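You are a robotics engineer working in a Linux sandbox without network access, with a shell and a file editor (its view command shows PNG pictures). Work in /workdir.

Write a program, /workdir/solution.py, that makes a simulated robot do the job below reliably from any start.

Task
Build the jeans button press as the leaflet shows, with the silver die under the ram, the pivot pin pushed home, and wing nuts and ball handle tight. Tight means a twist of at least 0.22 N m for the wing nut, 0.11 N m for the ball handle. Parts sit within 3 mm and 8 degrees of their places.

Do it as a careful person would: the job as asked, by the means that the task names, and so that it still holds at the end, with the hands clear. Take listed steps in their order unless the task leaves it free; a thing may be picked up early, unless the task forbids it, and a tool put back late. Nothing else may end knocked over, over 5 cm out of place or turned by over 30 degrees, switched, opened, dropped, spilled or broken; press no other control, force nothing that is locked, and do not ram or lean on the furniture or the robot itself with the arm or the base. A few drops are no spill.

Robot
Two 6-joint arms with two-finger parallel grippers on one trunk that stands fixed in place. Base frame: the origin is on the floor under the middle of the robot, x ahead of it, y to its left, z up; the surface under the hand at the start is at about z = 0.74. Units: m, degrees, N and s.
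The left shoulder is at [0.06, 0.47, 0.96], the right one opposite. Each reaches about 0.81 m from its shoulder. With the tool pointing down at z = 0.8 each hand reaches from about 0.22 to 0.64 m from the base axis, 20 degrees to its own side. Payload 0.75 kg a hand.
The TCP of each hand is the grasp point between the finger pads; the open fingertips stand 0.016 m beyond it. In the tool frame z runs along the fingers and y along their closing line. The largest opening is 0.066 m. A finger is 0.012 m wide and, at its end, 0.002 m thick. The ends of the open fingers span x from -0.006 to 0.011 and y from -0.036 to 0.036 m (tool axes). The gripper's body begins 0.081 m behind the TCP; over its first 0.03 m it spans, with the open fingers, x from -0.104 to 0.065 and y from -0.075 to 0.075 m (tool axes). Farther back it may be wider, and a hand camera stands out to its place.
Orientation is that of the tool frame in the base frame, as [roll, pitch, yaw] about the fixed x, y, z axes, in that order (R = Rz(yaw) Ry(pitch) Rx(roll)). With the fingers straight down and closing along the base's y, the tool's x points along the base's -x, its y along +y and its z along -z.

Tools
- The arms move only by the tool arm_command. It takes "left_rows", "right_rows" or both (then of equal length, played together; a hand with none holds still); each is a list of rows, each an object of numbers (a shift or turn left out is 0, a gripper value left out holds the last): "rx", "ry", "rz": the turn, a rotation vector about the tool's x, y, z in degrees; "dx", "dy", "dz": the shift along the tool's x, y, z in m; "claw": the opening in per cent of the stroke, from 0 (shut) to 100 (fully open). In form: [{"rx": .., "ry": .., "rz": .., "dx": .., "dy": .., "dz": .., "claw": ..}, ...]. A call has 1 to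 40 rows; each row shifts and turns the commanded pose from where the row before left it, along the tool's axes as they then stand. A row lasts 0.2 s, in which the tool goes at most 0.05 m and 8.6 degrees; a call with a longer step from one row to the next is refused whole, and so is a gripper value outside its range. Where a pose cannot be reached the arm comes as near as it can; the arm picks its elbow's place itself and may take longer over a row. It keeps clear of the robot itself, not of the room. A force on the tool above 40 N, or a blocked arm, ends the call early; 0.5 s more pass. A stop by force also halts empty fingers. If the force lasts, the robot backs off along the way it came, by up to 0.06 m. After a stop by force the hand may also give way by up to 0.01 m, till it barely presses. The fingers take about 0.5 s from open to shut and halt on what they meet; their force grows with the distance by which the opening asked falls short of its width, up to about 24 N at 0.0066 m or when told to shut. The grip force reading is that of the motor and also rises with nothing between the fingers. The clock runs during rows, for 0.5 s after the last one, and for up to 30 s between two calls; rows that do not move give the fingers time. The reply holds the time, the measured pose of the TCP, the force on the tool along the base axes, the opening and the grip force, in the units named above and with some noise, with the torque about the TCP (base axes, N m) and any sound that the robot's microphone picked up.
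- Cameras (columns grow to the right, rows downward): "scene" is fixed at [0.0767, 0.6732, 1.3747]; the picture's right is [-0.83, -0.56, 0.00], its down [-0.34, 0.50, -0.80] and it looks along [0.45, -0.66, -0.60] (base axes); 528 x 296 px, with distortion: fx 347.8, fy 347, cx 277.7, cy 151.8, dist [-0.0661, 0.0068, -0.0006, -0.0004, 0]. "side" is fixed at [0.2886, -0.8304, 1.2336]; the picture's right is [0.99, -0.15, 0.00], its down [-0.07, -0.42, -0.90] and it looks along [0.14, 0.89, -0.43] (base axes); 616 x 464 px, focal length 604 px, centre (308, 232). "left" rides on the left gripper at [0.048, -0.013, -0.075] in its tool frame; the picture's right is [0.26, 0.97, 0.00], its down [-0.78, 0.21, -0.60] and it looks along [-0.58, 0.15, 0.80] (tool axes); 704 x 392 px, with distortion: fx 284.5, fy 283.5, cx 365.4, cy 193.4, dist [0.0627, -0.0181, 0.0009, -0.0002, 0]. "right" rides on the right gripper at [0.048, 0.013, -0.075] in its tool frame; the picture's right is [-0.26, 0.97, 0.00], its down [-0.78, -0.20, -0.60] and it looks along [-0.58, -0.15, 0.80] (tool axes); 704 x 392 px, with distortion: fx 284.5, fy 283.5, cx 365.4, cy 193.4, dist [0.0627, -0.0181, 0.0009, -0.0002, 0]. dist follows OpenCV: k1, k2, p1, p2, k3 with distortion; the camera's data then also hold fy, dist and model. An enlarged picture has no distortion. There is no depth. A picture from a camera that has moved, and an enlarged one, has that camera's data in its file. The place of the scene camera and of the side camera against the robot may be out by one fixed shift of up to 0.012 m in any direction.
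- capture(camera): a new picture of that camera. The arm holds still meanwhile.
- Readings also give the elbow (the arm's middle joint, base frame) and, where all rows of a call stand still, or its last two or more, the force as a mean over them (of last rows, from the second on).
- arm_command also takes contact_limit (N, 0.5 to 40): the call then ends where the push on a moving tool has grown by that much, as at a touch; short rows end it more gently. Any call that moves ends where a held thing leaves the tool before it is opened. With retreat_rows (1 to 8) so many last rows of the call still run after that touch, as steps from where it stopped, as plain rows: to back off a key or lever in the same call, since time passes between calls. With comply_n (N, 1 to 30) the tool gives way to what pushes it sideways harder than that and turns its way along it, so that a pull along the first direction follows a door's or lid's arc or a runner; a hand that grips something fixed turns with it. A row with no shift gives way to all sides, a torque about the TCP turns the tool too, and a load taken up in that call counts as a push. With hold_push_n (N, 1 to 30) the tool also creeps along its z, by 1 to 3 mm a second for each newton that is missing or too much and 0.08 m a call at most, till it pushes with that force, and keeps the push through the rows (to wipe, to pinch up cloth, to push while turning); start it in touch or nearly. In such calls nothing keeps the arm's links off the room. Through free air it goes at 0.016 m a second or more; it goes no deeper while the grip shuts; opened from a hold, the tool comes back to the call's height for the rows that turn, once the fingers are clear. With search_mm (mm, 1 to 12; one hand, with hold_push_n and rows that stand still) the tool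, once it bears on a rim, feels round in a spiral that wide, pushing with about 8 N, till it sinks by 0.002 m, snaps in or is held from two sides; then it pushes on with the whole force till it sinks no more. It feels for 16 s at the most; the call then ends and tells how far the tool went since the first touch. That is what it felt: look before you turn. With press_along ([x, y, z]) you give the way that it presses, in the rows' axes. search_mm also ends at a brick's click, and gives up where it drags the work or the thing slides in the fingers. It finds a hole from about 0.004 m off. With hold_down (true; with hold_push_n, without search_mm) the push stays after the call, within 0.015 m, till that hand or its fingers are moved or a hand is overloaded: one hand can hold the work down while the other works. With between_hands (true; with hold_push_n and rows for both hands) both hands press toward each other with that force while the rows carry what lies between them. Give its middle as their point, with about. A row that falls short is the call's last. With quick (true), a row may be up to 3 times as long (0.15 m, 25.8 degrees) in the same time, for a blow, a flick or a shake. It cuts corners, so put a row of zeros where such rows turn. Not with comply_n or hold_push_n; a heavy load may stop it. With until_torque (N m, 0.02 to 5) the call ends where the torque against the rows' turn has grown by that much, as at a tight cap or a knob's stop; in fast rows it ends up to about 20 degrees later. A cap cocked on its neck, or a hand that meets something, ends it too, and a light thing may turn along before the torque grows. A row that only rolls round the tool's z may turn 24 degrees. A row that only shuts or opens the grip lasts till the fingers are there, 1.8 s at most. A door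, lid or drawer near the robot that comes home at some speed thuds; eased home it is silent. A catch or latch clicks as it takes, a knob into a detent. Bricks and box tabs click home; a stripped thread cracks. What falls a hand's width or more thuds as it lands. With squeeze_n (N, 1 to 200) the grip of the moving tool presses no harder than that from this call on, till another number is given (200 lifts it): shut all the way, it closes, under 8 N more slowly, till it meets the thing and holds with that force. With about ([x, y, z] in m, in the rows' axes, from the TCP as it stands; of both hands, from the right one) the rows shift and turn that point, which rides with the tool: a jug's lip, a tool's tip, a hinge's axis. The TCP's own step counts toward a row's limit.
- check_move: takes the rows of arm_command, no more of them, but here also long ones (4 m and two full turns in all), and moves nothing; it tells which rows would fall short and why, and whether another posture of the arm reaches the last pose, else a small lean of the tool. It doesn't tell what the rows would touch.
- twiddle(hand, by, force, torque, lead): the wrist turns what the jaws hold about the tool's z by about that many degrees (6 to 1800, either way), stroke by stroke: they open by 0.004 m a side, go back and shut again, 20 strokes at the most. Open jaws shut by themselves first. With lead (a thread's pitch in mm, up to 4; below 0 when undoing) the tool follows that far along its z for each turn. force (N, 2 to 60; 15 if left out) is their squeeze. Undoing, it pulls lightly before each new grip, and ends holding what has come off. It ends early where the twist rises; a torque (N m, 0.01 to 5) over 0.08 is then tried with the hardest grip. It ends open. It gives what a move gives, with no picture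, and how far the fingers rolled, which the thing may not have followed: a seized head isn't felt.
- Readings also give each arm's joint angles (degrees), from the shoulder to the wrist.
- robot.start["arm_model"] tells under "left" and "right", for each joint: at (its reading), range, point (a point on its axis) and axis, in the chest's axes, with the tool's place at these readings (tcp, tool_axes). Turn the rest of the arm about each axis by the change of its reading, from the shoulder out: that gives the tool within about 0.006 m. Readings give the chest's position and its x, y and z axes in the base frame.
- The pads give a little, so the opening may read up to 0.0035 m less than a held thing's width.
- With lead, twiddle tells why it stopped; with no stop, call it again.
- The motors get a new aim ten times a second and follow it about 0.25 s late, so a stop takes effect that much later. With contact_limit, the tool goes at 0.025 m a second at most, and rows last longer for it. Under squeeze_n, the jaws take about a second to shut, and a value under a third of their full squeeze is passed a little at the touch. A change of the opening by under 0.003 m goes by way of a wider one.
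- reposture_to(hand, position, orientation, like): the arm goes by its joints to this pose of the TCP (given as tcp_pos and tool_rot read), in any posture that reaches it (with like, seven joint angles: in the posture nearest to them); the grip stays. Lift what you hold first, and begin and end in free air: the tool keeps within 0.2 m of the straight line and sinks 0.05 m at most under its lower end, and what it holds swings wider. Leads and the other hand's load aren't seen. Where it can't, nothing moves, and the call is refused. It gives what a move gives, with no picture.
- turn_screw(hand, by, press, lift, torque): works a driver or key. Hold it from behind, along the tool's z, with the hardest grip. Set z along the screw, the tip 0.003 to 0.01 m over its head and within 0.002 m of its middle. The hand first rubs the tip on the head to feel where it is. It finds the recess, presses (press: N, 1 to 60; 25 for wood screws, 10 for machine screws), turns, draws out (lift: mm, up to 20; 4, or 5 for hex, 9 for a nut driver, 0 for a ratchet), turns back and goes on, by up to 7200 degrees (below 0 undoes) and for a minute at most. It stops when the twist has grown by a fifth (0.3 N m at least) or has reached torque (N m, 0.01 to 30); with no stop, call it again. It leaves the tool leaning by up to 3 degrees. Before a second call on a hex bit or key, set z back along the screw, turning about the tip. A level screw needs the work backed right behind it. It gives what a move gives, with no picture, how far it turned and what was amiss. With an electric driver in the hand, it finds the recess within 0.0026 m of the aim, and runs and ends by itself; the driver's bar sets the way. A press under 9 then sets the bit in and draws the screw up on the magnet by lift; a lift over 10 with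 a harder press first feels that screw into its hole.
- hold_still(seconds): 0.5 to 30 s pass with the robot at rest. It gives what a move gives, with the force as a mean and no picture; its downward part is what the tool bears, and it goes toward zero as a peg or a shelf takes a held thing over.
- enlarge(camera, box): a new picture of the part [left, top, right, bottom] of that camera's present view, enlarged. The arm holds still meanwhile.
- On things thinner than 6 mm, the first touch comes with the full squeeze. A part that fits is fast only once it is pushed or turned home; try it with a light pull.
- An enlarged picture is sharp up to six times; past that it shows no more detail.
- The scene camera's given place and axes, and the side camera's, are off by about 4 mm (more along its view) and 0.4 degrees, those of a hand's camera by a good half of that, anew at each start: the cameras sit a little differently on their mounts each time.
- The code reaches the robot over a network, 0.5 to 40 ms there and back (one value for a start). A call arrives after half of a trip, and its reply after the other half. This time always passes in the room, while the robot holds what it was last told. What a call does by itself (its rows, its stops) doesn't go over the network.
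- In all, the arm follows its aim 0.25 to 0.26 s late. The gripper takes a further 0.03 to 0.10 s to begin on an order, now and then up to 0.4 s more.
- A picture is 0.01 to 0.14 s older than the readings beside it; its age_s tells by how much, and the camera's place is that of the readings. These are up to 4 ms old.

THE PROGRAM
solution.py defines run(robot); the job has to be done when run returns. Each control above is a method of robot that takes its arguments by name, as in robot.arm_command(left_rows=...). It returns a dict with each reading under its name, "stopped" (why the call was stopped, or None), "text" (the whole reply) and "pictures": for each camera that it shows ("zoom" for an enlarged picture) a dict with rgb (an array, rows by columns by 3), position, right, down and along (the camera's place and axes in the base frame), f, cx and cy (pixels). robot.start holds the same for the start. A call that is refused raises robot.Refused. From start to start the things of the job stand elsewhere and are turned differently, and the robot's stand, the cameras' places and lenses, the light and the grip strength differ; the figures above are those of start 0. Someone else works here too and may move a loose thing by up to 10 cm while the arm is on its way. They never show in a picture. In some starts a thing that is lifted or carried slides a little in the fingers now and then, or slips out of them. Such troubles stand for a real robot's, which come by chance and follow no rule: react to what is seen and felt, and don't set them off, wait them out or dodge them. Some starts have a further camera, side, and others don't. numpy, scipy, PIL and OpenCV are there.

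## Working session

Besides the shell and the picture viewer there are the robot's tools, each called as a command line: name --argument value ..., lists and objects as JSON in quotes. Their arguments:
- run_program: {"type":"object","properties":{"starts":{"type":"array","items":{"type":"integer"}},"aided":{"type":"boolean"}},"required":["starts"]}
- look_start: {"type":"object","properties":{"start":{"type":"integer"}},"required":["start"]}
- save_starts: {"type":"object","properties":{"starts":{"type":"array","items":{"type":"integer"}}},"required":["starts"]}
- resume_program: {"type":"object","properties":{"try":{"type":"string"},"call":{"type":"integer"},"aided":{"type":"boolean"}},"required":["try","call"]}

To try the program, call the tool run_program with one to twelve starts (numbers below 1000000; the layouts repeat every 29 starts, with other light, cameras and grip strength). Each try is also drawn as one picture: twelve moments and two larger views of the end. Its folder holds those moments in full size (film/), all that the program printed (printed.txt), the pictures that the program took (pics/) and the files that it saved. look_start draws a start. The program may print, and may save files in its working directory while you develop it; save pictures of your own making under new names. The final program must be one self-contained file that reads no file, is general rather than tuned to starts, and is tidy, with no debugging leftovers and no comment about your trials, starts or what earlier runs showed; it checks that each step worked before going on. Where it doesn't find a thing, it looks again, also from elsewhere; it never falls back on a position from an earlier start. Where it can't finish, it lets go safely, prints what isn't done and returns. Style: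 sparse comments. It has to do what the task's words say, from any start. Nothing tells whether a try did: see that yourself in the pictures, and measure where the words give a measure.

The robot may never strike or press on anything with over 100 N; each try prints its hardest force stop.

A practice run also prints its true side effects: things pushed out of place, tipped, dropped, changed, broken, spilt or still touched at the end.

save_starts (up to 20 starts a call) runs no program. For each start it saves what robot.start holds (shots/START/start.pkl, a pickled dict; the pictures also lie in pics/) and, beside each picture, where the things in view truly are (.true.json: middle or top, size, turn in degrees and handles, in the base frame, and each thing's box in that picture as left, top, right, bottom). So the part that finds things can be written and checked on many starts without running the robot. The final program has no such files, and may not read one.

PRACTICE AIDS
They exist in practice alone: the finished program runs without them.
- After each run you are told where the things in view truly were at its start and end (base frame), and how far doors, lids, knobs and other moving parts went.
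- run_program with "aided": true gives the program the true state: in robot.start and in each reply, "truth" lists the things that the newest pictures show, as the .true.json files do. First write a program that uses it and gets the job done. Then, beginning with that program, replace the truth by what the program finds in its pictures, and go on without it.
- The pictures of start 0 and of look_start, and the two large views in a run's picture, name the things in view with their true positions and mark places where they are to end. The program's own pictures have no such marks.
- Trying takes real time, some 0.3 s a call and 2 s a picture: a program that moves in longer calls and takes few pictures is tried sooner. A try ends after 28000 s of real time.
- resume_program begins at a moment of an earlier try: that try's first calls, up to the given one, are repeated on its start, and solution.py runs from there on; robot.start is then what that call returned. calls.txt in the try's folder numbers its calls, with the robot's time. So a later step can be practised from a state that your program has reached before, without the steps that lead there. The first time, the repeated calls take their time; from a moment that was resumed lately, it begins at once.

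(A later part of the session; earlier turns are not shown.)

```bash
cd /workdir; cat src/find.py; cat src/devlog.py exp/full.py
```

```text
TINTS = {'frame': 'green', 'lever': 'red'}
HUES = {'ball': 'dark', 'black die': 'black', 'brass die': 'brass', 'pin': 'brass'}
CORES = {'washer': (0, 0, 1), 'wing nut': (0, 0, 5), 'ram': (0, 0, 80), 'pin': (0, 0, 41), 'ball': (0, 0, 21)}
AREA = (0.22, 0.52)


def over(value, low, high):
    return np.clip((value - low) / (high - low), 0, 1)


def tints(rgb, grey):
    """How surely each pixel has each of the colours that tell things apart."""
    rgb = rgb.astype(np.float32) / grey
    level = rgb.mean(-1)
    r, g, b = np.moveaxis(rgb, -1, 0) / (level + 0.05)
    red = over(r - g, 0.7, 1.0)
    return {'green': over(np.minimum(g - r, 2 * (g - b)), 0.08, 0.2), 'red': red, 'brass': over(g - b, 0.55, 0.8) * (1 - red),
            'orange': over(r - b, 0.3, 0.7) * (1 - red), 'grey': 1 - over(np.abs(r - b), 0.12, 0.25),
            'black': 1 - over(level, 0.4, 0.55), 'dark': 1 - over(level, 0.65, 0.85)}


def tint_maps(views, tint):
    return [(view, cv2.GaussianBlur(tints(view.rgb, view.grey)[tint], (0, 0), 1.5), (view.rgb.max(2) > 45) & ~covered(view, view.blockers))
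            for view in views]


def covered(view, things):
    """The pixels behind which these things lie."""
    mask = np.zeros((view.h, view.w), np.uint8)
    for shape, T, _ in things:
        for solid in shape.solids:
            C = apply(inv(view.T) @ T, solid.corners)
            C = np.vstack([C[:, None] + (C - C[:, None]) * k / 8 for k in range(8)]).reshape(-1, 3) if C[:, 2].min() < 0.01 else C
            px = view.pixels(C[C[:, 2] >= 0.01])
            if len(px) > 2:
                cv2.fillConvexPoly(mask, cv2.convexHull(np.clip(px, -2e4, 2e4).astype(np.int32)), 1)
    return cv2.dilate(mask, np.ones((9, 9), np.uint8)) > 0


def shown(maps, P):
    """The mean of the maps over the views that show these points, and the number of those views."""
    total, seen = np.zeros(P.shape[:-1]), np.zeros(P.shape[:-1])
    for view, values, valid in maps:
        px = view.project(P)
        u, v = np.moveaxis(np.clip(np.round(px), 0, (view.w - 1, view.h - 1)).astype(int), -1, 0)
        valid = view.inside(px) & valid[v, u]
        total, seen = total + values[v, u] * valid, seen + valid
    return total / (seen + 0.2), seen


def vote(maps, inner, outer, places, yaws):
    """The place and turn at which the inner points show the maps' colour and the outer points do not."""
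    shares = np.array([shown(maps, places[:, None] + np.vstack([inner, outer]) @ rot_z(yaw).T)[0] for yaw in yaws])
    score = shares[..., :len(inner)].mean(2) - shares[..., len(inner):].mean(2)
    turn, place = np.unravel_index(score.argmax(), score.shape)
    return places[place], yaws[turn], score.max()


def border(x, y, z=0.0):
    """Points round a rectangle with these half sides."""
    return np.array([(x * a, y * b, z) for t in np.linspace(-1, 1, 9) for a, b in ((t, 1), (t, -1), (1, t), (-1, t))])


def spot_base(views):
    """Roughly where the base lies."""
    maps = tint_maps(views, 'orange')
    inner, outer = lattice((0, 0), (0.11, 0.044), 0.022, 0.02), np.vstack([border(0.145, 0.075, 0.01), border(0.17, 0.1)])
    place, yaw, score = vote(maps, inner, outer, lattice((0.48, 0), (0.16, 0.3), 0.02), np.radians(range(-180, 0, 30)))
    if score < 0.1:
        raise Setback('the base is not to be seen')
    inner = np.vstack([inner, border(0.122, 0.052, 0.002), border(0.122, 0.052, 0.02)])
    place, yaw, _ = vote(maps, inner, outer, lattice(place, 0.036, 0.004), yaw + np.radians(range(-15, 16, 3)))
    return pose(rot_z(yaw), place)


def find_base(views):
    fits, rough = [], spot_base(views)
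    for x, y in ((0, 0), (0, 12), (0, -12), (14, 0), (-14, 0)):
        for turn in (0, math.pi):
            T = fit_shape(views, SHAPES['base'], at(rough, x, y, 0, rot_z(turn)), leeway((8, 8, 0.1), (0.02, 0.02, 4)), 0.01)[0]
            fits.append(fit_shape(views, SHAPES['base'], T, leeway((3, 3, 0.1), (0.02, 0.02, 2)), 0.003))
        T, share, _ = max(fits, key=lambda fit: fit[1])
        note('base', T[:3, 3] * 1e3, (T - rough)[:3, 3] * 1e3, [round(f[1], 2) for f in fits])
        if share > 0.6:
            break
    if share < 0.42:
        raise Setback('the base is not to be seen')
    return T


def find_board(views, near):
    """The board, whose middle lies on a grid line one way and between two the other way."""
    places = lattice((np.round(near[:2] / GRID) + (0.5, 0)) * GRID, 0.12, GRID)
    return pose(None, vote(tint_maps(views, 'grey'), border(0.2, 0.33), border(0.22, 0.35, TABLE_Z - BOARD_Z), places, [0])[0])


def find_tinted(scene, views, part):
    """The pose of the frame or the lever, found by its colour, or None."""
    maps = tint_maps(views, TINTS[part.kind])
    cells = scene.lattice(scene.board.T[:2, 3], AREA, 0.006) + UP * 0.008
    cells = cells[shown(maps, cells)[0] > 0.65]
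    if len(cells) < 8:
        return None
    maps = [entry for entry in maps if entry[0].inside(entry[0].project(cells), -60).any()]
    views = [entry[0] for entry in maps]
    fits, blockers = [], [(other.shape, other.T, -0.0002) for other in scene.things(part)]
    for way in RESTS[part.kind]:
        lying = shifted(scene.rest(part.kind, way, 0, (0, 0), False), -UP * scene.support(np.zeros(3)))
        skin = apply(lying, part.shape.skin)
        inner, outer = skin[::len(skin) // 50], border(*(np.abs(skin[:, :2]).max(0) + 0.012))
        middle, heading, _ = vote(maps, inner, outer, scene.lattice(np.median(cells, 0), 0.06, 0.012), np.radians(range(0, 360, 12)))
        for turn in (0, math.pi):
            place, yaw, _ = vote(maps, inner, outer, scene.lattice(middle, 0.012, 0.003), heading + turn + np.radians(range(-9, 10, 3)))
            T = scene.rest(part.kind, way, yaw, place)
            for shift, reach in ((5, 0.01), (3, 0.005), (1.5, 0.002)):
                T, share, _ = fit_shape(views, part.shape, T, leeway((shift, shift, 0.6 * shift), 0.5 * shift), reach, blockers, 200)
            fits.append((share * shown(maps, apply(T, part.shape.skin[::9]))[0].mean() ** 2, share, T))
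        note(part.kind, way, [np.round(f[:2], 2) * 100 for f in fits[-2:]])
        if max(fit[0] for fit in fits) > 0.5 or max(fit[1] for fit in fits) > 0.68:
            break
    _, share, T = max(fits, key=lambda fit: fit[0])
    return T if share > 0.4 else None


def gradients(view):
    """The picture's colour gradient as a tensor, so that its strength across any direction can be read off."""
    img = view.blurred(1.0)
    gx, gy = (cv2.Sobel(img, -1, *order, ksize=3) / 8 for order in ((1, 0), (0, 1)))
    return np.dstack([(gx * gx).sum(2), (gx * gy).sum(2), (gy * gy).sum(2)]) / (img.mean(2, keepdims=True) / 120 + 0.15)


def edge_maps(view):
    """For eight directions: how clear an edge runs across that direction at or near each pixel."""
    xx, xy, yy = np.moveaxis(gradients(view), -1, 0)
    maps = []
    for angle in np.arange(8) * math.pi / 8:
        c, s = math.cos(angle), math.sin(angle)
        across = np.maximum(c * c * xx + 2 * c * s * xy + s * s * yy, 0)
        clear = across / (across + 60 + 8 * np.abs(xx + yy - across))
        maps.append(cv2.GaussianBlur(cv2.dilate(clear, np.ones((4, 4), np.uint8)), (0, 0), 1.5))
    return np.array(maps)


def clutter(scene, view):
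    """How thickly edges of more than one direction lie that belong to nothing known, and where that can be told."""
    plain = copy.copy(view)
    plain.rgb, plain._blurred = cv2.morphologyEx(view.rgb, cv2.MORPH_OPEN, np.ones((3, 3), np.uint8)), {}
    tensor = gradients(plain)
    power = tensor[..., 0] + tensor[..., 2] + 1e-6
    flat = [scene.board, scene.base, scene.holders] + [scene.frame] * scene.frame.built
    hidden = covered(view, view.blockers + [(part.shape, part.T, 0) for part in scene.things(*flat)])
    known = hidden.astype(np.uint8)
    for part in flat:
        for u, v in edge_points(view, part.shape, part.T, (), 900)[1].astype(int):
            cv2.circle(known, (u, v), 4, 1, -1)
    weight = over(np.sqrt(power), 4, 11) * (known == 0) / power
    xx, xy, yy = np.moveaxis(cv2.GaussianBlur(tensor * weight[..., None], (0, 0), 9), -1, 0)
    return xx + yy - np.hypot(xx - yy, 2 * xy), ~hidden


def clutter_spots(scene, views, heights):
    """Places at which the views agree that something unknown lies at these heights."""
    maps, spots = [(view, *clutter(scene, view)) for view in views], []
    cells = scene.lattice(scene.board.T[:2, 3], AREA, 0.004)
    for height in heights:
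        level = shown(maps, cells + UP * height)[0].reshape(len(np.unique(cells[:, 0])), -1).astype(np.float32)
        peaks = np.flatnonzero((level == cv2.dilate(level, np.ones((7, 7), np.uint8))) & (level > 0.02))
        spots += [(cells[k], height) for k in peaks[np.argsort(-level.flat[peaks])][:24]]
    return spots


class Search:
    """Finds small parts in enlarged pictures: their outlines are tried, in each way they can rest, wherever something lies."""

    def __init__(self, scene, views):
        self.scene, self.views = scene, views
        self.edges = functools.lru_cache(None)(edge_maps)
        self.colours = {tint: [(view, values, ~covered(view, view.blockers)) for view, values, _ in tint_maps(views, tint)] for tint in set(HUES.values())}

    def facing(self, point):
        """The views that show this point best."""
        things = [(part.shape, part.T, 0) for part in self.scene.things()]
        clear = [view for view in self.views if view.inside(view.project(point), 6) and not any(
            shape.hides(apply(inv(T), [point]), apply(inv(T), view.T[:3, 3]))[0] for shape, T, _ in view.blockers + things)]
        return sorted(clear, key=lambda view: np.linalg.norm(view.T[:3, 3] - point) + 0.1 * (not view.inside(view.project(point), 35)))[:5]

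    def colour(self, tint, P, views):
        return shown([entry for entry in self.colours[tint] if entry[0] in views], P)[0].mean()

    def suits(self, kind, T, views):
        """Whether the colours there are those of the part."""
        core = apply(T, np.add(CORES.get(kind, (0, 0, 17)), lattice((0, 0), 3, 3, (-3, 3))) / 1000)
        if kind in HUES:
            return self.colour(HUES[kind], core, views) > 0.42
        return (self.colour('black', core, views) < 0.75 or kind == 'spring') and (self.colour('brass', core, views) < 0.4 or kind == 'washer')

    def sweep(self, kind, way, spot, views):
        """The best match of the outline near the spot, and its pose."""
        shape, best = SHAPES[kind], (0, None)
        span = 0 if max(way) % 180 == 0 and kind != 'wing nut' else math.pi * (1 if max(way) % 180 == 0 or kind == 'spring' else 2)
        lying = self.scene.rest(kind, way, 0, spot, False)
        half = np.maximum(np.ptp(apply(lying, shape.corners), axis=0)[:2] / 2 + 0.002, 0.012)
        shifts = lattice((0, 0), half, 0.0025, 0)
        for yaw in np.arange(0, span + 1e-6, 0.0042 / half.max()):
            T, moves, total, count = turned(lying, spot, UP * yaw), shifts @ rot_z(yaw).T, 0, 25
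            moves[:, 2] = self.scene.support(spot + moves) - spot[2]
            for view in views:
                P, _, normal = edge_points(view, shape, T, (), 50)
                px = np.clip(np.round(view.project(P + moves[:, None])), 0, (view.w - 1, view.h - 1)).astype(int)
                sector = np.round(np.arctan2(normal[:, 1], normal[:, 0]) * 8 / math.pi).astype(int) % 8
                total, count = total + self.edges(view)[sector, px[..., 1], px[..., 0]].sum(1), count + len(P)
            if total.max() / count > best[0]:
                best = total.max() / count, shifted(T, moves[total.argmax()])
        return best

    def rate(self, kind, T):
        """Fits a part there; returns how much speaks for it, and its pose."""
        shape = SHAPES[kind]
        centre = apply(T, shape.middle)
        views = self.facing(centre + UP * 0.004)
        blockers = [(part.shape, part.T, 0.001 if part.shape.radius < 0.06 else -0.0002) for part in self.scene.things()]
        if not views or any(other.gap(apply(inv(U) @ T, shape.skin)).min() < -0.002 for other, U, _ in blockers):
            return -1, T
        tilt = 1.5 if kind in ('ram', 'pin') else 0.5
        T, share, count = fit_shape(views, shape, T, leeway((2, 2, 0.5), (tilt, tilt, 8)), 0.003, blockers, 120)
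        chance = 0.25 if kind == 'spring' else 0.3
        return (share * count / (count + 20) - chance) * shape.radius ** 0.3 * 3 if self.suits(kind, T, views) else -1, T

    def matches(self, spot, height, kinds):
        """What may lie at this spot, or stand there with its top at that height."""
        views, near = self.facing(spot + UP * height)[:3], lattice(spot, 0.012, 0.004, spot[2] + height)
        tinted = {tint: self.colour(tint, near, views) > 0.04 for tint in self.colours}
        found = [(*self.sweep(kind, way, spot, views), kind) for kind in kinds for way in RESTS[kind]
                 if views and tinted.get(HUES.get(kind), True) and (height < 0.05 or kind == 'ram' and way[1] != 86)]
        found = sorted((m for m in found if m[0] > 0.25 and self.suits(m[2], m[1], views)), key=lambda m: -m[0])
        stash(spot=(spot, height, 0, [(m[2], m[0]) for m in found]))
        return [(*self.rate(kind, T), kind) for _, T, kind in found[:6]]

    def find(self, parts):
        """Gives as many of these parts as can be found their poses, the surest first; returns the spots left unexplained."""
        options, tried, spots = [], [], []
        for heights, least in (((0.008,), 0.27), ((0.008, 0.08), 0.22), ((0.008, 0.08), 0.14)):
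            kinds = {part.kind for part in parts if part.T is None}
            spots = clutter_spots(self.scene, self.views, heights) if kinds else []
            for spot, height in spots:
                if all(np.linalg.norm(spot + UP * height - other) > 0.006 for other in tried):
                    tried.append(spot + UP * height)
                    options += self.matches(spot, height, kinds)
            while max([0] + [option[0] for option in options]) > least:
                options.sort(key=lambda option: option[0])
                before, T, kind = options.pop()
                part = next((part for part in parts if part.kind == kind and part.T is None), None)
                score, T = self.rate(kind, T) if part else (0, T)
                if score < before - 0.03:
                    options.append((score, T, kind))
                    continue
                centre = apply(T, part.shape.middle)
                rival = max([0] + [value for value, U, other in options if np.linalg.norm(apply(U, SHAPES[other].middle) - centre) < 0.025
                                   and (other != kind or abs(U[2, 2] - T[2, 2]) > 0.3 and kind != 'spring')])
                part.doubtful = score < max(0.2, rival + 0.05) or len(self.facing(centre + UP * 0.004)) < 2
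                part.T = T
                note('found', kind, part.centre * 1e3, round(float(T[2, 2]), 2), score, 'rival', rival, 'DOUBT' * bool(part.doubtful))
        if all(part.T is not None for part in parts):
            return []
        return [spot for spot, _ in clutter_spots(self.scene, self.views, (0.008,))[:4]]


def fit_pin(view, P, blockers):
    """The pose of the pin that sticks in the fork, where it may droop, and the share of its edges found; P is its pose when home."""
    maps, shape = [(view, values, ~covered(view, view.blockers)) for _, values, _ in tint_maps([view], 'brass')], SHAPES['pin']
    head, beyond = (lattice((0, 0), 0.005, 0.005, heights) for heights in ((0.033, 0.038, 0.043, 0.048), (0.06, 0.064)))
    mouth, poses = apply(P, (0, 0, 0.031)), []
    for short, droop, yaw in itertools.product(range(0, 28, 2), (0, 5, 10), (0, -7, 7)):
        if max(droop, abs(yaw)) <= 2 + short / 2:
            poses.append(turned(at(P, 0, 0, short), mouth, (np.cross(UP, P[:3, 2]) * droop + UP * yaw) * DEG))
    poses.sort(key=lambda T: shown(maps, apply(T, beyond))[0].mean() / 2 - shown(maps, apply(T, head))[0].mean())
    prior, fits = leeway((1.5, 1.5, 3), (3, 3, 10), P[:3, :3]), []
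    for T, spin in itertools.product(poses[:12], range(0, 60, 15)):
        T, share, count = fit_shape([view], shape, T @ pose(rot_z(spin * DEG)), prior, 0.003, blockers, 160, (0, 0, 0.041))
        fits.append((share * count / (count + 10) * over(shown(maps, apply(T, head))[0].mean(), 0.1, 0.4), T))
    return max(fits, key=lambda fit: fit[0])[::-1]


import pickle as _pk, time as _tm, traceback as _tb
_LOG = []


def note(*a):
    _LOG.append(f'[{ROBOT.n}] ' + ' '.join(np.array2string(x, precision=1, suppress_small=True, max_line_width=200) if isinstance(x, np.ndarray) else f'{x:.3g}' if isinstance(x, float) else str(x) for x in a))


_STASH = []


def stash(**k):
    _STASH.append(dict(k, n=ROBOT.n))


_seen0 = Arm._seen
def _seen1(self, picture):
    v = _seen0(self, picture); v.n = ROBOT.n
    return v
Arm._seen = _seen1

NAMES = {'press base': 'base', 'press frame': 'frame', 'button die': 'silver die', 'rivet die': 'brass die', 'eyelet die': 'black die', 'return spring': 'spring', 'press ram': 'ram', 'press lever': 'lever', 'pivot pin': 'pin', 'ball handle': 'ball', 'washer': 'washer', 'wing nut': 'wing nut'}


def tell(*kinds):
    """true places relative to the base, in the frame's axes (mm)"""
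    b = ROBOT.known.get('press base')
    if not b: return
    for t in ROBOT.truth or []:
        if NAMES.get(t['name']) in kinds and np.abs(np.subtract(t['centre'], b['centre'])[:2] / (.06, .13)).max() < 1:
            d = (np.array(t['centre']) - b['centre']) * 1e3
            d = rot_z(-np.radians(b['yaw'])) @ d - (5, 13, 1)
            note('   TRUE', NAMES[t['name']], d, 'yaw', t['yaw'] - b['yaw'], 'tilt', t.get('tilt'), '| base', np.array(b['centre']) * 1e3, b['yaw'])


def blame(trouble):
    ROBOT.save(); note('SETBACK', trouble, '' if isinstance(trouble, Setback) else _tb.format_exc()[-900:])


def checkpoint(b, name):
    S = dict(n=ROBOT.n, arms=[{k: v for k, v in a.__dict__.items() if k not in ('robot', 'chain', 'held', 'hold', 'stance')} for a in b.arms],
             held=[a.held and (b.scene.parts.index(a.held[0]), a.held[1], (a.hold.kind, a.hold.grip, a.hold.pitch, a.hold.flip)) for a in b.arms],
             parts=[{k: v for k, v in p.__dict__.items() if k not in ('shape', 'seat', 'failed', 'forks')} for p in [b.scene.board, b.scene.holders, b.scene.base] + b.scene.parts],
             start=ROBOT.start0, known=ROBOT.known)
    _pk.dump(S, open(f'state_{name}.pkl', 'wb')); note('checkpoint', name)


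def restore(robot, path):
    S = _pk.load(open(path, 'rb')); now = robot.start
    robot.start = robot.start0 = S['start']; robot.known = S['known']; robot.n = S['n']
    b = Builder(robot)
    for a, d, h in zip(b.arms, S['arms'], S['held']):
        a.__dict__.update(d); a.adopt(np.r_[a.errors, 0, 0][:17]); a.take(now); a.held = h and (b.scene.parts[h[0]], h[1]); a.hold = h and Hold(a, *h[2])
    for p, d in zip([b.scene.board, b.scene.holders, b.scene.base] + b.scene.parts, S['parts']): p.__dict__.update(d)
    return b


class Overtime(BaseException):
    pass


class Logged:
    limit = 1e9
    def __init__(self, robot):
        self._r = robot; self.start = self.start0 = robot.start; self.Refused = robot.Refused; self.log = []; self.n = 0
        self.log.append((0, 'start', {}, self._slim(robot.start))); self.truth = robot.start.get('truth'); self.clock = 0
        self.known = {t['name']: t for t in self.truth or []}; self.all = list(self.truth or []); self.last = None
    def _slim(self, r):
        o = {k: v for k, v in r.items() if k != 'pictures'}
        o['pictures'] = {k: {a: b for a, b in p.items() if a != 'rgb'} for k, p in r.get('pictures', {}).items()}
        return o
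    def __getattr__(self, name):
        f = getattr(self._r, name)
        def call(**kw):
            if self.clock > self.limit:
                self.limit = 1e9
                raise Overtime
            r = f(**kw)
            self.n += 1
            self.log.append((self.n, name, kw, self._slim(r)))
            if 'truth' in r and r.get('pictures'):
                self.truth = r['truth']; self.known.update({t['name']: t for t in self.truth}); self.all += self.truth
            self.clock = r.get('clock', self.clock)
            if 'left_force' in r: self.last = r
            extra = [l for l in r['text'].split('\n') if l and not l.startswith(('clock', 'left_', 'right_', 'chest', 'left j', 'right j', 'truth'))] if 'clock' in r else []
            if extra or r.get('stopped'): note('   >>', name, r.get('stopped'), ' | '.join(extra)[:400])
            return r
        return call
    def save(self):
        _pk.dump(self.log, open('log.pkl', 'wb')); _pk.dump(_STASH, open('stash.pkl', 'wb')); open('notes.txt', 'w').write('\n'.join(_LOG) + '\n')


def run(robot):
    global ROBOT
    ROBOT = Logged(robot)
    try: main(ROBOT)
    except Exception: note(_tb.format_exc()); print(_tb.format_exc()[-600:])
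    finally:
        note('cpu', _tm.process_time(), 'clock', ROBOT.clock); ROBOT.save()


def capped(b, seconds, step, *arguments):
    ROBOT.limit = ROBOT.clock + seconds
    try:
        ok = b.persist(step, *arguments)
    except Overtime:
        ok = False
        note('OVERTIME')
    ROBOT.limit = 1e9
    if not ok:
        note('FAILED', step.__name__)
        try:
            b.let_go()
        except Exception as trouble:
            blame(trouble)
    return ok


def main(robot, b=None, first=0):
    undone = []
    if b is None:
        b = Builder(robot)
        if not capped(b, 600, b.survey):
            return
        checkpoint(b, 'survey')
        capped(b, 400, b.stage)
    for k, part in list(enumerate(b.scene.parts))[first:]:
        note('=====', part.kind, 'clock', int(ROBOT.clock))
        if ROBOT.clock > 2000:
            undone.append('time')
            break
        if not capped(b, 520 if part.kind in TIGHT else 330, b.mount, part):
            undone.append(part.kind)
            if part.kind in ('frame', 'lever') or part.kind == 'pin' and not part.built:
                break
        checkpoint(b, str(k))
    else:
        note('===== look over', int(ROBOT.clock))
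        if not capped(b, 150, b.look_over):
            undone.append('check')
    b.finish()
    note('UNDONE', undone)
    print('undone', undone)
```

```bash
cd /workdir; cat src/shapes.py; cat mock.py
```

```text
class Solid:
    """A convex body, given by its corners in mm."""

    def __init__(self, corners):
        P = self.corners = np.asarray(corners, float) / 1000
        hull = ConvexHull(P)
        eq = hull.equations
        self.planes = eq[np.unique(np.round(eq * [1, 1, 1, 100], 3), axis=0, return_index=True)[1]]
        face, k = np.nonzero(hull.neighbors > np.arange(len(eq))[:, None])
        edges = np.stack([P[hull.simplices[face, (k + 1) % 3]], P[hull.simplices[face, (k + 2) % 3]],
                          eq[face, :3], eq[hull.neighbors[face, k], :3]], 1)
        self.edges = edges[np.sum(edges[:, 2] * edges[:, 3], 1) < 0.99999]
        self.triangles = P[hull.simplices]


def box(x0, x1, y0, y1, z0, z1):
    return Solid([(x, y, z) for x in (x0, x1) for y in (y0, y1) for z in (z0, z1)])


def slab(outline, y0, y1):
    return Solid([(x, y, z) for x, z in outline for y in (y0, y1)])


def lathe(profile, x=0, y=0, sides=24):
    turn = np.arange(sides) * 2 * np.pi / sides
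    return Solid([(x + r * math.cos(a), y + r * math.sin(a), z) for r, z in profile for a in turn])


def ring(centre, diameter, normal=UP):
    """The rim of a hole or a mark on a flat face, as edges."""
    normal = unit(normal)
    u = unit(np.cross(normal, [0.9, 0.1, 0.3]))
    turn = np.linspace(0, 2 * np.pi, 25)[:, None]
    P = (centre + diameter / 2 * (np.cos(turn) * u + np.sin(turn) * np.cross(normal, u))) / 1000
    return np.stack([P[:-1], P[1:], np.tile(normal, (24, 1)), np.tile(normal, (24, 1))], 1)


class Shape:
    """Convex bodies joined to one thing."""

    def __init__(self, solids, rings=()):
        self.solids, self.rings = solids, list(rings)
        self.planes = np.vstack([s.planes for s in solids])
        self.firsts = np.cumsum([0] + [len(s.planes) for s in solids[:-1]])
        self.edges = np.vstack([s.edges for s in solids] + list(rings))
        bend = np.sum(self.edges[:, 2] * self.edges[:, 3], 1)
        self.sharp = (bend < 0.8) | (bend > 0.999999)
        self.corners = np.vstack([s.corners for s in solids])
        self.middle = (self.corners.min(0) + self.corners.max(0)) / 2
        self.radius = np.linalg.norm(self.corners - self.middle, axis=1).max()

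    def decks(self):
        """The middle, half sides and height of each body that stands on the ground."""
        spans = [(s.corners.min(0), s.corners.max(0)) for s in self.solids]
        return np.array([[*(low + high)[:2] / 2, *(high - low)[:2] / 2, high[2]] for low, high in spans if low[2] < 0.001])

    def gap(self, P):
        """How far points lie outside, at least."""
        return np.maximum.reduceat(P @ self.planes[:, :3].T + self.planes[:, 3], self.firsts, axis=1).min(1)

    def hides(self, P, eye, grow=-0.0002):
        start = P @ self.planes[:, :3].T + self.planes[:, 3] - grow
        fall = start - (self.planes[:, :3] @ eye + self.planes[:, 3] - grow)
        t = start / np.where(np.abs(fall) < 1e-12, 1e-12, fall)
        enter = np.maximum.reduceat(np.where(fall > -1e-12, t, 0), self.firsts, axis=1)
        leave = np.minimum.reduceat(np.where(fall > -1e-12, 1, t), self.firsts, axis=1)
        return (np.maximum(enter, 0) < np.minimum(leave, 1)).any(1)

    def outline(self, eye, count):
        """Points on the edges that face eye, and the edges' directions."""
        E = self.edges
        front = np.einsum('ijk,ik->ij', E[:, 2:], eye - E[:, 0]) > 0
        E = E[(front[:, 0] != front[:, 1]) | (front[:, 0] & self.sharp)]
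        along = E[:, 1] - E[:, 0]
        length = np.linalg.norm(np.cross(along, unit(eye - self.middle)), axis=1) + 1e-9
        ends = np.cumsum(length)
        at = (np.arange(count) + 0.5) * ends[-1] / count
        k = np.searchsorted(ends, at)
        return E[k, 1] - along[k] * ((ends[k] - at) / length[k])[:, None], along[k] / np.linalg.norm(along[k], axis=1, keepdims=True)

    def skin(self):
        step = 0.003 if self.radius < 0.06 else 0.005
        points = [self.corners]
        for tri in np.vstack([s.triangles for s in self.solids]):
            n = int(np.linalg.norm(tri - np.roll(tri, 1, 0), axis=1).max() / step) + 1
            i, j = np.triu_indices(n + 1)
            points.append(np.column_stack([i, j - i, n - j]) / n @ tri)
        points = np.vstack(points)
        return points[np.unique(np.round(points / step), axis=0, return_index=True)[1]]


def joined(members):
    """One shape made of several, each with its pose."""
    return Shape([Solid(apply(T, solid.corners) * 1000) for shape, T in members for solid in shape.solids],
                 [np.hstack([apply(T, edges[:, :2]), edges[:, 2:] @ T[:3, :3].T]) for shape, T in members for edges in shape.rings])


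def die(radius, recess):
    return Shape([lathe([(3, 0), (3.8, 0.8), (3.8, 9.4)], sides=12), lathe([(radius, 9.4), (radius, 25.4)])],
                 [ring((0, 0, 25.4), recess)] if recess else [])


WING = [(6, 0.5), (7, 0.5), (16.8, 7.7), (16.8, 17.1), (10.9, 17.1), (6, 9)]
SHAPES = {
    'base': Shape([box(-124.8, 124.8, -54.8, 54.8, 0, 20), lathe([(3, 20), (3, 26), (2, 27)], 62, 13, 12)]
                  + [lathe([(3, 20), (3, 38), (2, 39)], x, 13, 12) for x in (-80, 90)],
                  [ring((x, -35, 20), d) for x, d in ((-45, 8.6), (15, 8.6), (-27, 7.9), (33, 7.9))]),
    'frame': Shape([box(-99.9, 99.9, -24, 24, 0, 9.9), box(14.3, 41.7, -13, 13, 9.9, 146),
                    box(14.3, 41.7, 6.6, 13.4, 146, 170), box(14.3, 41.7, -13.4, -6.6, 146, 170),
                    slab([(0.5, 9.9), (14.3, 9.9), (14.3, 38.5)], -6, 6),
                    slab([(-17, 86), (14.3, 69), (14.3, 111), (-17, 106.7)], -9.5, 9.5), lathe([(16, 76.3), (16, 115)], -30.2)],
                   [ring((x, 0, 9.9), d) for x, d in ((-85, 7), (85, 7), (57, 7), (-30, 8.4))] + [ring((-30.2, 0, 115), 22.8)]
                   + [ring((28, 13.4 * s, 158.2), 6.5, (0, s, 0)) for s in (-1, 1)]),
    'washer': Shape([lathe([(9, 0), (9, 2)])], [ring((0, 0, 2), 7.4), ring((0, 0, 0), 7.4, -UP)]),
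    'wing nut': Shape([lathe([(7, 0), (7, 8.9)]), slab(WING, -1.3, 1.3), slab([(-x, z) for x, z in WING], -1.3, 1.3)],
                      [ring((0, 0, 8.9), 6.8), ring((0, 0, 0), 6.8, -UP)]),
    'silver die': die(11, 0),
    'brass die': die(9, 8),
    'black die': die(9, 12),
    'spring': Shape([lathe([(9.2, 0.3), (9.2, 25.3)])], [ring((0, 0, 24.5), 14), ring((0, 0, 1), 14, -UP)]),
    'ram': Shape([lathe([(5, 0), (6, 1), (6, 74)], sides=16), lathe([(11, 74), (11, 85), (10, 86)])]),
    'lever': Shape([slab([(-82, 0), (-82, 7.7), (-62, 7.7), (-62, 0)], -5.8, 5.8),
                    slab([(-62, 0), (-62, 7.7), (18, 19.8), (82, 19.8), (82, 0)], -5.8, 5.8),
                    lathe([(3, 7.7), (3, 15), (2, 16)], -72, 0, 12)], [ring((68.2, 5.8 * s, 10), 6.5, (0, s, 0)) for s in (-1, 1)]),
    'pin': Shape([lathe([(1.7, 0), (2.9, 2), (2.9, 31)], sides=12), lathe([(9.2, 31), (9.2, 49), (8.2, 50)], sides=6)]),
    'ball': Shape([lathe([(9, 0), (9, 9)]), lathe([(9, 9), (14.7, 14.5), (16, 21.5), (13, 30.2), (6, 35)])], [ring((0, 0, 0), 7, -UP)]),
    'board': Shape([box(-210, 210, -340, 340, -6, 0)]),
    'holders': Shape([box(-164, -156, 30, 110, 0, 8), box(-105, 55, 250, 290, 0, 14), box(93, 127, 183, 217, 0, 30)],
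                     [ring((x, 270, 14), 8.6) for x in (-80, -25, 30)] + [ring((110, 200, 30), 13)]),
}


@functools.lru_cache(None)
def fingers(opening):
    """Both fingers in the tool's frame, so many mm apart."""
    blade = [(x, y, 16.5) for x in (-2, 8.5) for y in (0, 2)] + [(x, y, -45) for x in (-17, 23) for y in (3, 24)]
    root = [(x, y, z) for x, z in ((23, -45), (32, -52), (32, -58), (24, -82), (-20, -82), (-22, -58), (-17, -45)) for y in (3, 25)]
    return Shape([Solid([(x, side * (opening / 2 + y), z) for x, y, z in part]) for part in (blade, root) for side in (1, -1)])


@functools.lru_cache(None)
def palm(lens_side):
    """The gripper's body, wrist and cameras."""
    return Shape([
        box(-24, 26, -75, 75, -112, -81), box(-38, 30, -30, 30, -150, -112), box(-38, 38, -32, 32, -240, -150),
        slab([(26, -86), (44, -76), (55, -72), (66, -84), (55, -99), (26, -96)], 13 * lens_side - 13, 13 * lens_side + 13),
        slab([(-38, -118), (-58, -116), (-94, -99), (-110, -126), (-72, -148), (-38, -142)], -32, 32)])
"""flow + planning check without physics or pictures: python mock.py starts"""
from tools import *
import time, traceback
np.set_printoptions(precision=1,suppress=True,legacy='1.25')
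g={}
for n in 'kin cam shapes fit arm scene plan find job devlog'.split(): exec(compile(open(f'src/{n}.py').read(),f'src/{n}.py','exec'),g)
globals().update({k:v for k,v in g.items() if not k.startswith('__')})
FAIL=eval(os.environ.get('FAIL','{}'))   # name -> set of call counts that fail
COUNT={}
def failing(name):
    COUNT[name]=COUNT.get(name,0)+1
    return COUNT[name] in FAIL.get(name,()) or RATE and RNG.random()<RATE.get(name,0)
RATE=eval(os.environ.get('RATE','{}')); RNG=np.random.default_rng(int(os.environ.get('SEED',0)))
class Refused(Exception): pass
class Mock:
    Refused=Refused
    def __init__(s,start): s.start=start; s.clock=0; s.expect=0; s.torque=0; s.pics=0; s.short=0.02
    def bind(s,b):
        s.b=b; s.st={a.side:dict(a=a,q=a.q.copy(),cmd=a.aim.copy(),w=a.width) for a in b.arms}
    def goto(s,st,T):
        a=st['a']; aim=a.chain.solve(T,st['q'])[0]; low,high=a.band(st['q'])-a.learnt
        st['q']=np.clip(st['q'],aim-high,aim-low); st['cmd']=T
    def reply(s,stopped=None):
        r=dict(stopped=stopped,text='',pictures={},clock=s.clock)
        for side,st in s.st.items():
            a=st['a']; T=a.chain.fk(st['q'])
            r[side+'_tcp_pos']=T[:3,3]; r[side+'_tool_rot']=Rotation.from_matrix(T[:3,:3]).as_euler('xyz',degrees=True)
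            r[side+'_joint angles']=np.insert(np.degrees(st['q'])*[-a.sign,1,1,-a.sign,1,-a.sign],2,0)
            r[side+'_gripper_width']=st['w']; r[side+'_ft_torque']=-T[:3,2]*s.torque
        return r
    def arm_command(s,left_rows=None,right_rows=None,**kw):
        st=s.st['left' if left_rows else 'right']; rows=left_rows or right_rows
        assert 1<=len(rows)<=40
        for k,r in enumerate(rows):
            if s.torque and kw.get('until_torque') and k>len(rows)/3: return s.reply('torque')
            d=[r.get(k,0) for k in ('dx','dy','dz')]; v=np.radians([r.get(k,0) for k in ('rx','ry','rz')]); m=3 if kw.get('quick') else 1
            assert np.linalg.norm(d)<=0.05*m and np.linalg.norm(v)<=8.6*DEG*m,(r,kw)
            s.goto(st,st['cmd']@pose(rot(v),d))
            if 'claw' in r:
                assert 0<=r['claw']<=100
                st['w']=r['claw']/100*STROKE
                if r['claw']==0: st['w']=s.expect
                if abs(st['w']-0.039)<1e-6: st['w']=0.0464; s.short=0
        s.clock+=0.2*len(rows)+0.5
        if len(rows)>1 and failing('halt'): return s.reply('force')
        if len(rows)>1 and st['a'].held and failing('slip'): st['w']=s.expect=0; return s.reply('the held thing left the tool')
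        return s.reply()
    def reposture_to(s,hand,position,orientation,like):
        s.goto(s.st[hand],pose(Rotation.from_euler('xyz',orientation,degrees=True).as_matrix(),position)); s.clock+=0.7
        return s.reply()
    def capture(s,camera,box=None):
        st=s.st[camera]; a=st['a']; T=nudge(a.chain.fk(st['q'])@a.lens,a.bias); p=dict(s.start['pictures'][camera]); s.pics+=1
        p.update(position=T[:3,3],right=T[:3,0],down=T[:3,1],along=T[:3,2])
        return dict(text='',pictures={camera:p,'zoom':p})
    enlarge=capture
def fake_fit(views,shape,T,*a,**k):
    return T,0.8,200
g['fit_shape']=fake_fit
def fake_pin(view,P,blockers):
    T=at(P,0,0,M.short*1000); M.short=min(M.short,0.004); return T,0.8
g['fit_pin']=fake_pin
def hook(cls,name,before):
    f=getattr(cls,name)
    def h(self,*a,**k): before(self,*a,**k); return f(self,*a,**k)
    setattr(cls,name,h)
hook(Handler,'pick',lambda b,part,stance: setattr(M,'expect',0 if failing('miss') else stance.hold.width))
hook(Builder,'grip',lambda b,orbit: (setattr(M,'expect',0.032),setattr(M,'torque',0.35*(b.scene.parts[12].turns>6.5))))
hook(Builder,'push_home',lambda b,p: setattr(M,'expect',0))
hook(Fork,'start',lambda f,w: setattr(M,'torque',0.45*(NUT.turns>5.5)))
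hook(Builder,'screw_nut',lambda b,nut: globals().__setitem__('NUT',nut))
hook(Builder,'mount',lambda b,p: (setattr(M,'torque',0),g['note']('=====',p.kind,'clock',M.clock,'pics',M.pics,'cpu',time.process_time())))
Handler.threaded=lambda b,arm,part: not failing('thread')
g['checkpoint']=lambda *a: None; Logged.save=lambda s: None
def seek(b,views=()):
    for p in b.scene.parts:
        if p.doubtful:
            for arm in b.viewers(p.centre,2): pass
            p.doubtful=False; p.T=HOME[p] if p.T[2,3]>0.76 else p.T
Lookout.seek=seek; Lookout.survey=lambda b: None
for s in map(int,sys.argv[1:]):
    path=f'tmp/survey_{s}.pkl' if os.path.exists(f'tmp/survey_{s}.pkl') else f'runs/034_start{s}/state_survey.pkl'
    S=pickle.load(open(path,'rb')); M=Mock(S['start']); R=g['ROBOT']=Logged(M); g['_LOG'].clear(); t=time.time()
    b=Builder(R)
    for a,d in zip(b.arms,S['arms']):
        a.__dict__.update(d); a.adopt(np.r_[a.errors,0,0][:17]); a.q=b.parking(a); a.aim=a.chain.fk(a.q); a.parked=True; a.learnt*=0
    for p,d in zip([b.scene.board,b.scene.holders,b.scene.base]+b.scene.parts,S['parts']): p.T=d['T']
    HOME={p:p.T for p in b.scene.parts}
    M.bind(b)
    with contextlib.redirect_stdout(None): left=b.build()
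    open(f'tmp/mock_{s}.txt','w').write('\n'.join(g['_LOG']))
    print('START',s,'left',left,'calls',R.n,'pics',M.pics,'clock',round(M.clock),'cpu',round(time.time()-t))
    seen={}
    for l in g['_LOG']:
        if 'SETBACK' in l: k=l.split('SETBACK')[1].strip(); seen[k]=seen.get(k,0)+1
    for k,n in seen.items(): print('   ',n,'x',k[:60],k[-330:] if 'Traceback' in k else '')
```

```bash
cd /workdir; cat creep.py jl.py nt.sh; ls runs | grep -E '^03[78]'
```

```text
from tools import *
import matplotlib; matplotlib.use('Agg'); import matplotlib.pyplot as plt
g = lib('src/kin.py', 'src/cam.py', 'src/shapes.py', 'src/fit.py', 'src/arm.py'); globals().update(g)
segs = [('038_start6', 141, 163), ('038_start6', 182, 213), ('038_start15', 135, 178), ('038_start7', 93, 122), ('034_start3', 113, 150), ('034_start0', 90, 119)]
fig, ax = plt.subplots(len(segs), 6, figsize=(20, 15))
for i, (run, a, b) in enumerate(segs):
    L = pickle.load(open(f'runs/{run}/log.pkl', 'rb'))
    arm = Arm.__new__(Arm); arm.side, arm.sign = 'right', -1
    st = L[0][3]; arm.chain = Chain(np.round(np.add(st['arm_model']['right']['point'][1], st['chest position']), 3))
    Q, A, t = [], [], []
    for n, name, kw, r in L[a:b + 1]:
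        if name == 'reposture_to':
            arm.take(r); Q.append(np.degrees(arm.q)); A.append(np.delete(kw['like'], 2)); t.append(r['clock'])
    Q, A, t = map(np.array, (Q, A, t))
    for j in range(6):
        dq, da, lead = np.diff(Q[:, j]), np.diff(A[:, j]), (A - Q)[1:, j]
        still = np.abs(da) < 0.01
        ax[i, j].scatter(lead[still], dq[still], c='b', s=18); ax[i, j].scatter(lead[~still], dq[~still], c='r', s=14); ax[i, j].grid(); ax[i, j].set_title(f'{run} j{j} dt{np.median(np.diff(t)):.2f}', fontsize=9)
plt.tight_layout(); plt.savefig('tmp/m.png', dpi=75)
import pickle, sys, numpy as np
run, a, b, s = sys.argv[1], int(sys.argv[2]), int(sys.argv[3]), sys.argv[4]
L = pickle.load(open(f'runs/{run}/log.pkl', 'rb'))
np.set_printoptions(precision=1, suppress=True, linewidth=200)
for n, name, kw, r in L:
    if a <= n <= b and 'clock' in r and name not in ('capture', 'enlarge'):
        q = np.delete(r[s + '_joint angles'], 2)
        lead = np.delete(kw['like'], 2) - q if 'like' in kw else ''
        print(n, name[:4], q, lead, np.round(r[s + '_force']).astype(int).tolist(), (r['stopped'] or '')[:30])
#!/bin/sh
# nt.sh run from to [width]
awk -v a=$2 -v b=$3 '{n=substr($1,2)+0; if ($1 ~ /^\[[0-9]+\]$/) last=n; if (last>=a && last<=b) print}' runs/$1/notes.txt | grep -v "^\[[0-9]*\] go \| found \|>> .* None stops\|aim base\|  back " | sed 's/; the commanded pose.*//; s/  */ /g' | cut -c1-${4:-170}
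037_start0
038_start0
038_start1
038_start10
038_start13
038_start15
038_start17
038_start2
038_start5
038_start6
038_start7
038_start8
038_start9
```

```bash
cd /workdir; for r in runs/038_start*; do echo $r $(grep -c . $r/notes.txt 2>/dev/null) $(grep -n '=====' $r/notes.txt 2>/dev/null | head -3 | tr '\n' ' '); done; grep -n -A22 '===== frame' runs/038_start7/notes.txt | cut -c1-260
```

```text
runs/038_start0
runs/038_start1 117 48:[86] ===== frame clock 147
runs/038_start10 1221 40:[76] ===== frame clock 127 89:[202] ===== washer clock 382 107:[237] ===== washer clock 441
runs/038_start13
runs/038_start15 607 42:[77] ===== frame clock 133 78:[195] ===== washer clock 380 96:[238] ===== washer clock 445
runs/038_start17
runs/038_start2
runs/038_start5
runs/038_start6 124 45:[89] ===== frame clock 162
runs/038_start7 647 43:[79] ===== frame clock 148 60:[142] ===== washer clock 265 78:[190] ===== washer clock 336
runs/038_start8
runs/038_start9
43:[79] ===== frame clock 148
44-[79] plan frame right ((22, 0, 134), (0, 1, 0)) 40 -1 3.17 True
45-[79] go right 2 [ 52.5  16.4 102.3 -44.8  63.5 105.5]
46-[82]   fit frame [-0.5  0.5 -0.3] [ 0.1  0.  -0.2] 0.693 116 1
47-[87]   width 26.8 of 26 off [ 0.  -0.1  0.1]
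48-[89]   gauge frame [ 0.  -0.1 -0.1] [-0.4 -0.1  0.6] 0.684 3
49-[89] go right 50 [ 45.7  43.5  54.4  33.5  55.5 -55.1]
50-[92]   gauge frame [-0.3 -0.   0.1] [ 0.   0.1 -0.2] 0.675 3
51-[93]   aim [-0.2  0.2  0. ] [0. 0. 0.] 0.966 134 1
52-[93]   aim base [ 0. -0. -0.] [0. 0. 0.] 0.966 134
53-[126]   probe 5.3/19.2T 0.9/23.3T 0.6/24.7 0.8/24.2 0.1/22.5 0.1/22.5 0.9/22.3 1.6/21.1 0.9/18.6 0.9/18.4 0.9/18.1 1.0/14.8T 0.7/12.0T 0.8/11.2T 0.2/10.4T 0.4/10.0T 0.5/9.6T 1.2/10.1T 1.3/7.8T 0.4/6.6T 0.7/9.3T 1.2/13.9T 1.4/11.9T 0.5/9.1 1.6/7.4 1.8/7.2 2.
54-[138]   press 1.7/16.0 2.8/10.9 1.8/7.6 1.8/4.5 1.5/4.5 2.1/4.2 2.0/4.1 2.2/4.1 0.9/2.8 1.7/2.4 1.7/2.3 1.6/2.3 1.7/2.3 turn [ 1.7 -1.5 -2.1]
55-[140]   let go [ 0.4 -1.7 -2. ] 46
56-[142]   fit frame [ 2.  -0.2 -0.5] [-0.1  0.   1.4] 0.728 116 1
57-[142]    TRUE frame [-0.8 -0.1 85. ] yaw 1 tilt 0 | base [431.  80. 765.] -89
58-[142] checkpoint 0in
59-[142] checkpoint 0
60-[142] ===== washer clock 265
61-[142] plan washer left ((0, 0, 1), (0, 1, 0)) 30 1 2.48 True
62-[142] go right 1 [-16.2 -32.8 121.7   0.9  90.8   2.5]
63-[143] go left 2 [-55.6  41.8  82.7   1.8  85.2   2.3]
64-[146]   fit washer [0.3 0.1 0.4] [ 0.1  0.  -0.4] 0.876 259 1
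65-[157]   width 17.2 of 18 off [ 0.1 -0.7  1.6]
```

```bash
cd /workdir; export OMP_NUM_THREADS=1; python jl.py 038_start7 88 138 right | cut -c1-130
```

```text
88 arm_ [ 46.8  22.6  97.1 -46.5  59.  102.2]  [-2, -2, -8] 
90 arm_ [46.1 35.7 52.8  0.3 50.2  1.5]  [-6, -6, -9] 
91 arm_ [ 45.5  43.5  54.4  33.3  55.4 -55.4]  [2, 2, -4] 
94 repo [ 45.5  44.8  51.3  33.1  56.6 -54. ] [-0.  -1.3 -1.1  1.1 -0.1 -0.4] [-5, -6, -7] 
95 repo [ 45.5  45.   50.7  33.1  57.2 -54.2] [-0.  -1.4 -1.2  1.1 -0.1 -0.2] [-8, -6, -8] 
96 repo [ 45.5  45.1  50.7  33.1  57.2 -54.3] [-0.  -1.4 -1.2  1.1 -0.1 -0.1] [-5, -6, -7] 
97 repo [ 45.5  45.4  50.3  33.1  57.6 -54.3] [-0.  -1.6 -0.8  1.1 -0.5 -0.1] [-6, -6, -7] 
98 repo [ 45.5  45.4  50.2  33.1  57.6 -54.3] [-0.  -1.4 -0.7  1.1 -0.5 -0.1] [-2, -2, -6] 
99 repo [ 45.5  45.5  50.2  33.1  57.5 -54.5] [-0.  -1.4 -0.7  1.1 -0.4  0.1] [-1, -1, -6] 
100 repo [ 45.5  45.6  50.2  33.1  57.4 -54.5] [-0.  -1.4 -0.7  1.1 -0.3  0.1] [-2, -1, -5] 
101 repo [ 45.5  45.8  50.2  33.1  57.4 -54.2] [-0.  -1.4 -0.7  1.1 -0.3 -0.2] [-4, -3, -6] 
102 repo [ 45.5  45.8  50.2  33.1  57.4 -54.2] [-0.  -1.3 -0.7  1.1 -0.3 -0.2] [-2, -1, -6] 
103 repo [ 45.5  45.8  50.2  33.2  57.4 -54.2] [-0.  -1.2 -0.7  1.  -0.3 -0.2] [0, -1, -5] 
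104 repo [ 45.5  46.1  50.2  33.2  57.4 -54.3] [-0.  -1.4 -0.7  1.  -0.3 -0.1] [-1, -2, -6] 
105 repo [ 45.5  46.2  50.5  33.4  57.4 -54.7] [-0.  -1.5 -0.2  0.8 -0.3  0.2] [-2, -1, -6] 
106 repo [ 45.5  46.2  50.6  33.2  57.5 -54.4] [-0.  -1.5 -0.3  0.8 -0.4  0.1] [-2, -1, -6] 
107 repo [ 45.5  46.3  50.6  33.2  57.3 -54.4] [-0.  -1.6 -0.3  0.8 -0.5  0. ] [1, 1, -5] 
108 repo [ 45.5  46.3  50.7  33.2  57.3 -54.4] [-0.  -1.6 -0.4  0.8 -0.5 -0.1] [0, -1, -5] 
109 repo [ 45.5  46.3  50.7  33.2  57.2 -54.4] [-0.  -1.6 -0.4  0.8 -0.5 -0.2] [-1, -1, -6] 
110 repo [ 45.5  46.5  50.3  33.2  57.4 -54.7] [-0.  -1.8 -0.8  0.8 -0.7  0.1] [-3, -3, -7] 
111 repo [ 45.5  46.5  50.6  33.2  57.1 -54.7] [-0.  -1.8 -0.3  0.8 -0.4  0.5] [2, 2, -4] 
112 repo [ 45.5  46.6  50.8  33.2  57.2 -54.3] [-0.  -1.9 -0.5  0.8 -0.   0.2] [-1, 0, -6] 
113 repo [ 45.5  46.6  50.2  33.1  57.8 -54.2] [-0.  -1.9 -0.6  0.9 -0.6 -0.1] [-6, -5, -8] 
114 repo [ 45.5  46.6  49.5  33.   57.9 -53.8] [-0.  -1.9 -0.4  1.  -0.7 -0.2] [-6, -5, -8] 
115 repo [ 45.5  46.6  49.8  33.   57.7 -54. ] [-0.  -1.9 -0.3  1.  -0.5 -0. ] [1, 2, -5] 
116 repo [ 45.5  46.6  50.2  33.1  57.7 -54.2] [-0.  -1.9 -0.7  0.9  0.1  0.2] [3, 2, -4] 
117 repo [ 45.5  46.7  50.2  33.2  57.8 -54.2] [-0.  -1.4 -0.7  0.8 -0.   0.2] [-3, -2, -6] 
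118 repo [ 45.5  46.8  50.2  33.4  57.9 -54.5] [-0.  -1.3 -0.7  0.6 -0.1  0.5] [0, 0, -5] 
119 repo [ 45.5  46.9  50.2  33.1  58.  -54. ] [-0.  -1.3 -0.7  0.9 -0.2 -0. ] [-2, -3, -6] 
120 repo [ 45.5  46.9  50.2  33.1  58.  -54. ] [-0.  -1.2 -0.7  0.9 -0.2 -0. ] [0, -1, -5] 
121 repo [ 45.5  47.   50.3  33.1  58.  -54. ] [-0.  -1.2 -0.8  0.9 -0.2 -0. ] [-1, 0, -5] 
122 repo [ 45.5  47.   50.4  33.1  57.8 -54.1] [-0.  -1.1 -0.9  0.9 -0.   0.1] [0, 1, -5] 
123 repo [ 45.5  47.   50.4  33.1  57.7 -54.2] [-0.  -1.  -0.9  0.9  0.1  0.2] [0, 1, -5] 
124 repo [ 45.5  47.5  50.2  33.1  58.  -54.1] [-0.  -1.4 -0.7  0.9 -0.2  0.1] [-5, -6, -6] 
125 repo [ 45.5  47.5  50.2  33.1  58.  -54.2] [-0.  -1.2 -0.7  0.9 -0.2  0.2] [0, 0, -6] 
126 repo [ 45.5  47.6  50.2  33.1  57.9 -54.4] [-0.  -1.2 -0.7  0.9 -0.1  0.4] [0, 0, -5] 
127 repo [ 45.4  48.1  50.2  33.3  57.9 -55.1] [ 0.1 -1.2 -0.7  1.1 -0.1 -1.6] [-4, -4, -5] 
128 repo [ 45.4  48.5  50.2  34.2  57.9 -57.4] [ 0.1 -1.1 -0.7  0.8 -0.1 -1.9] [-4, -3, -4] 
129 repo [ 45.4  48.9  50.2  34.3  57.7 -57.6] [ 0.1 -1.1 -0.7  0.7 -0.6 -1.5] [-6, -6, -2] 
130 repo [ 45.4  48.9  50.1  34.4  57.6 -58.2] [ 0.1 -1.  -0.6  0.6 -0.5 -1.6] [-2, -3, -2] 
131 repo [ 45.4  49.   50.2  34.6  57.5 -58.5] [ 0.1 -0.9 -0.7  0.4 -0.4 -1.7] [-5, -5, -1] 
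132 repo [ 45.4  49.   50.1  34.5  57.5 -58.5] [ 0.1 -0.8 -0.6  0.5 -0.4 -1.9] [-5, -6, -1] 
133 repo [ 45.4  49.   50.1  34.5  57.4 -58.6] [ 0.4 -0.7 -0.6  0.5 -0.3 -1.6] [-2, -4, 4] 
134 repo [ 45.4  49.   50.   33.7  57.5 -57. ] [ 0.4 -0.7 -0.5  0.3 -0.4  0.4] [-6, -9, 0] 
135 repo [ 45.4  49.1  50.   33.4  57.4 -56.5] [ 0.4 -0.8 -0.5  0.6 -0.6  0.4] [-2, -5, 2] 
136 repo [ 45.4  49.1  50.   33.5  57.4 -56.5] [ 0.4 -0.7 -0.5  1.  -0.6 -0.9] [-2, -7, 4] 
137 repo [ 45.4  49.1  49.9  33.6  57.4 -56.5] [ 0.4 -0.7 -0.4  1.2 -0.6 -1.6] [-8, -12, 0] 
138 repo [ 45.4  49.2  49.9  33.7  57.4 -57.2] [ 0.4 -0.7 -0.4  1.3 -0.6 -1.4] [-5, -9, 1] 
```

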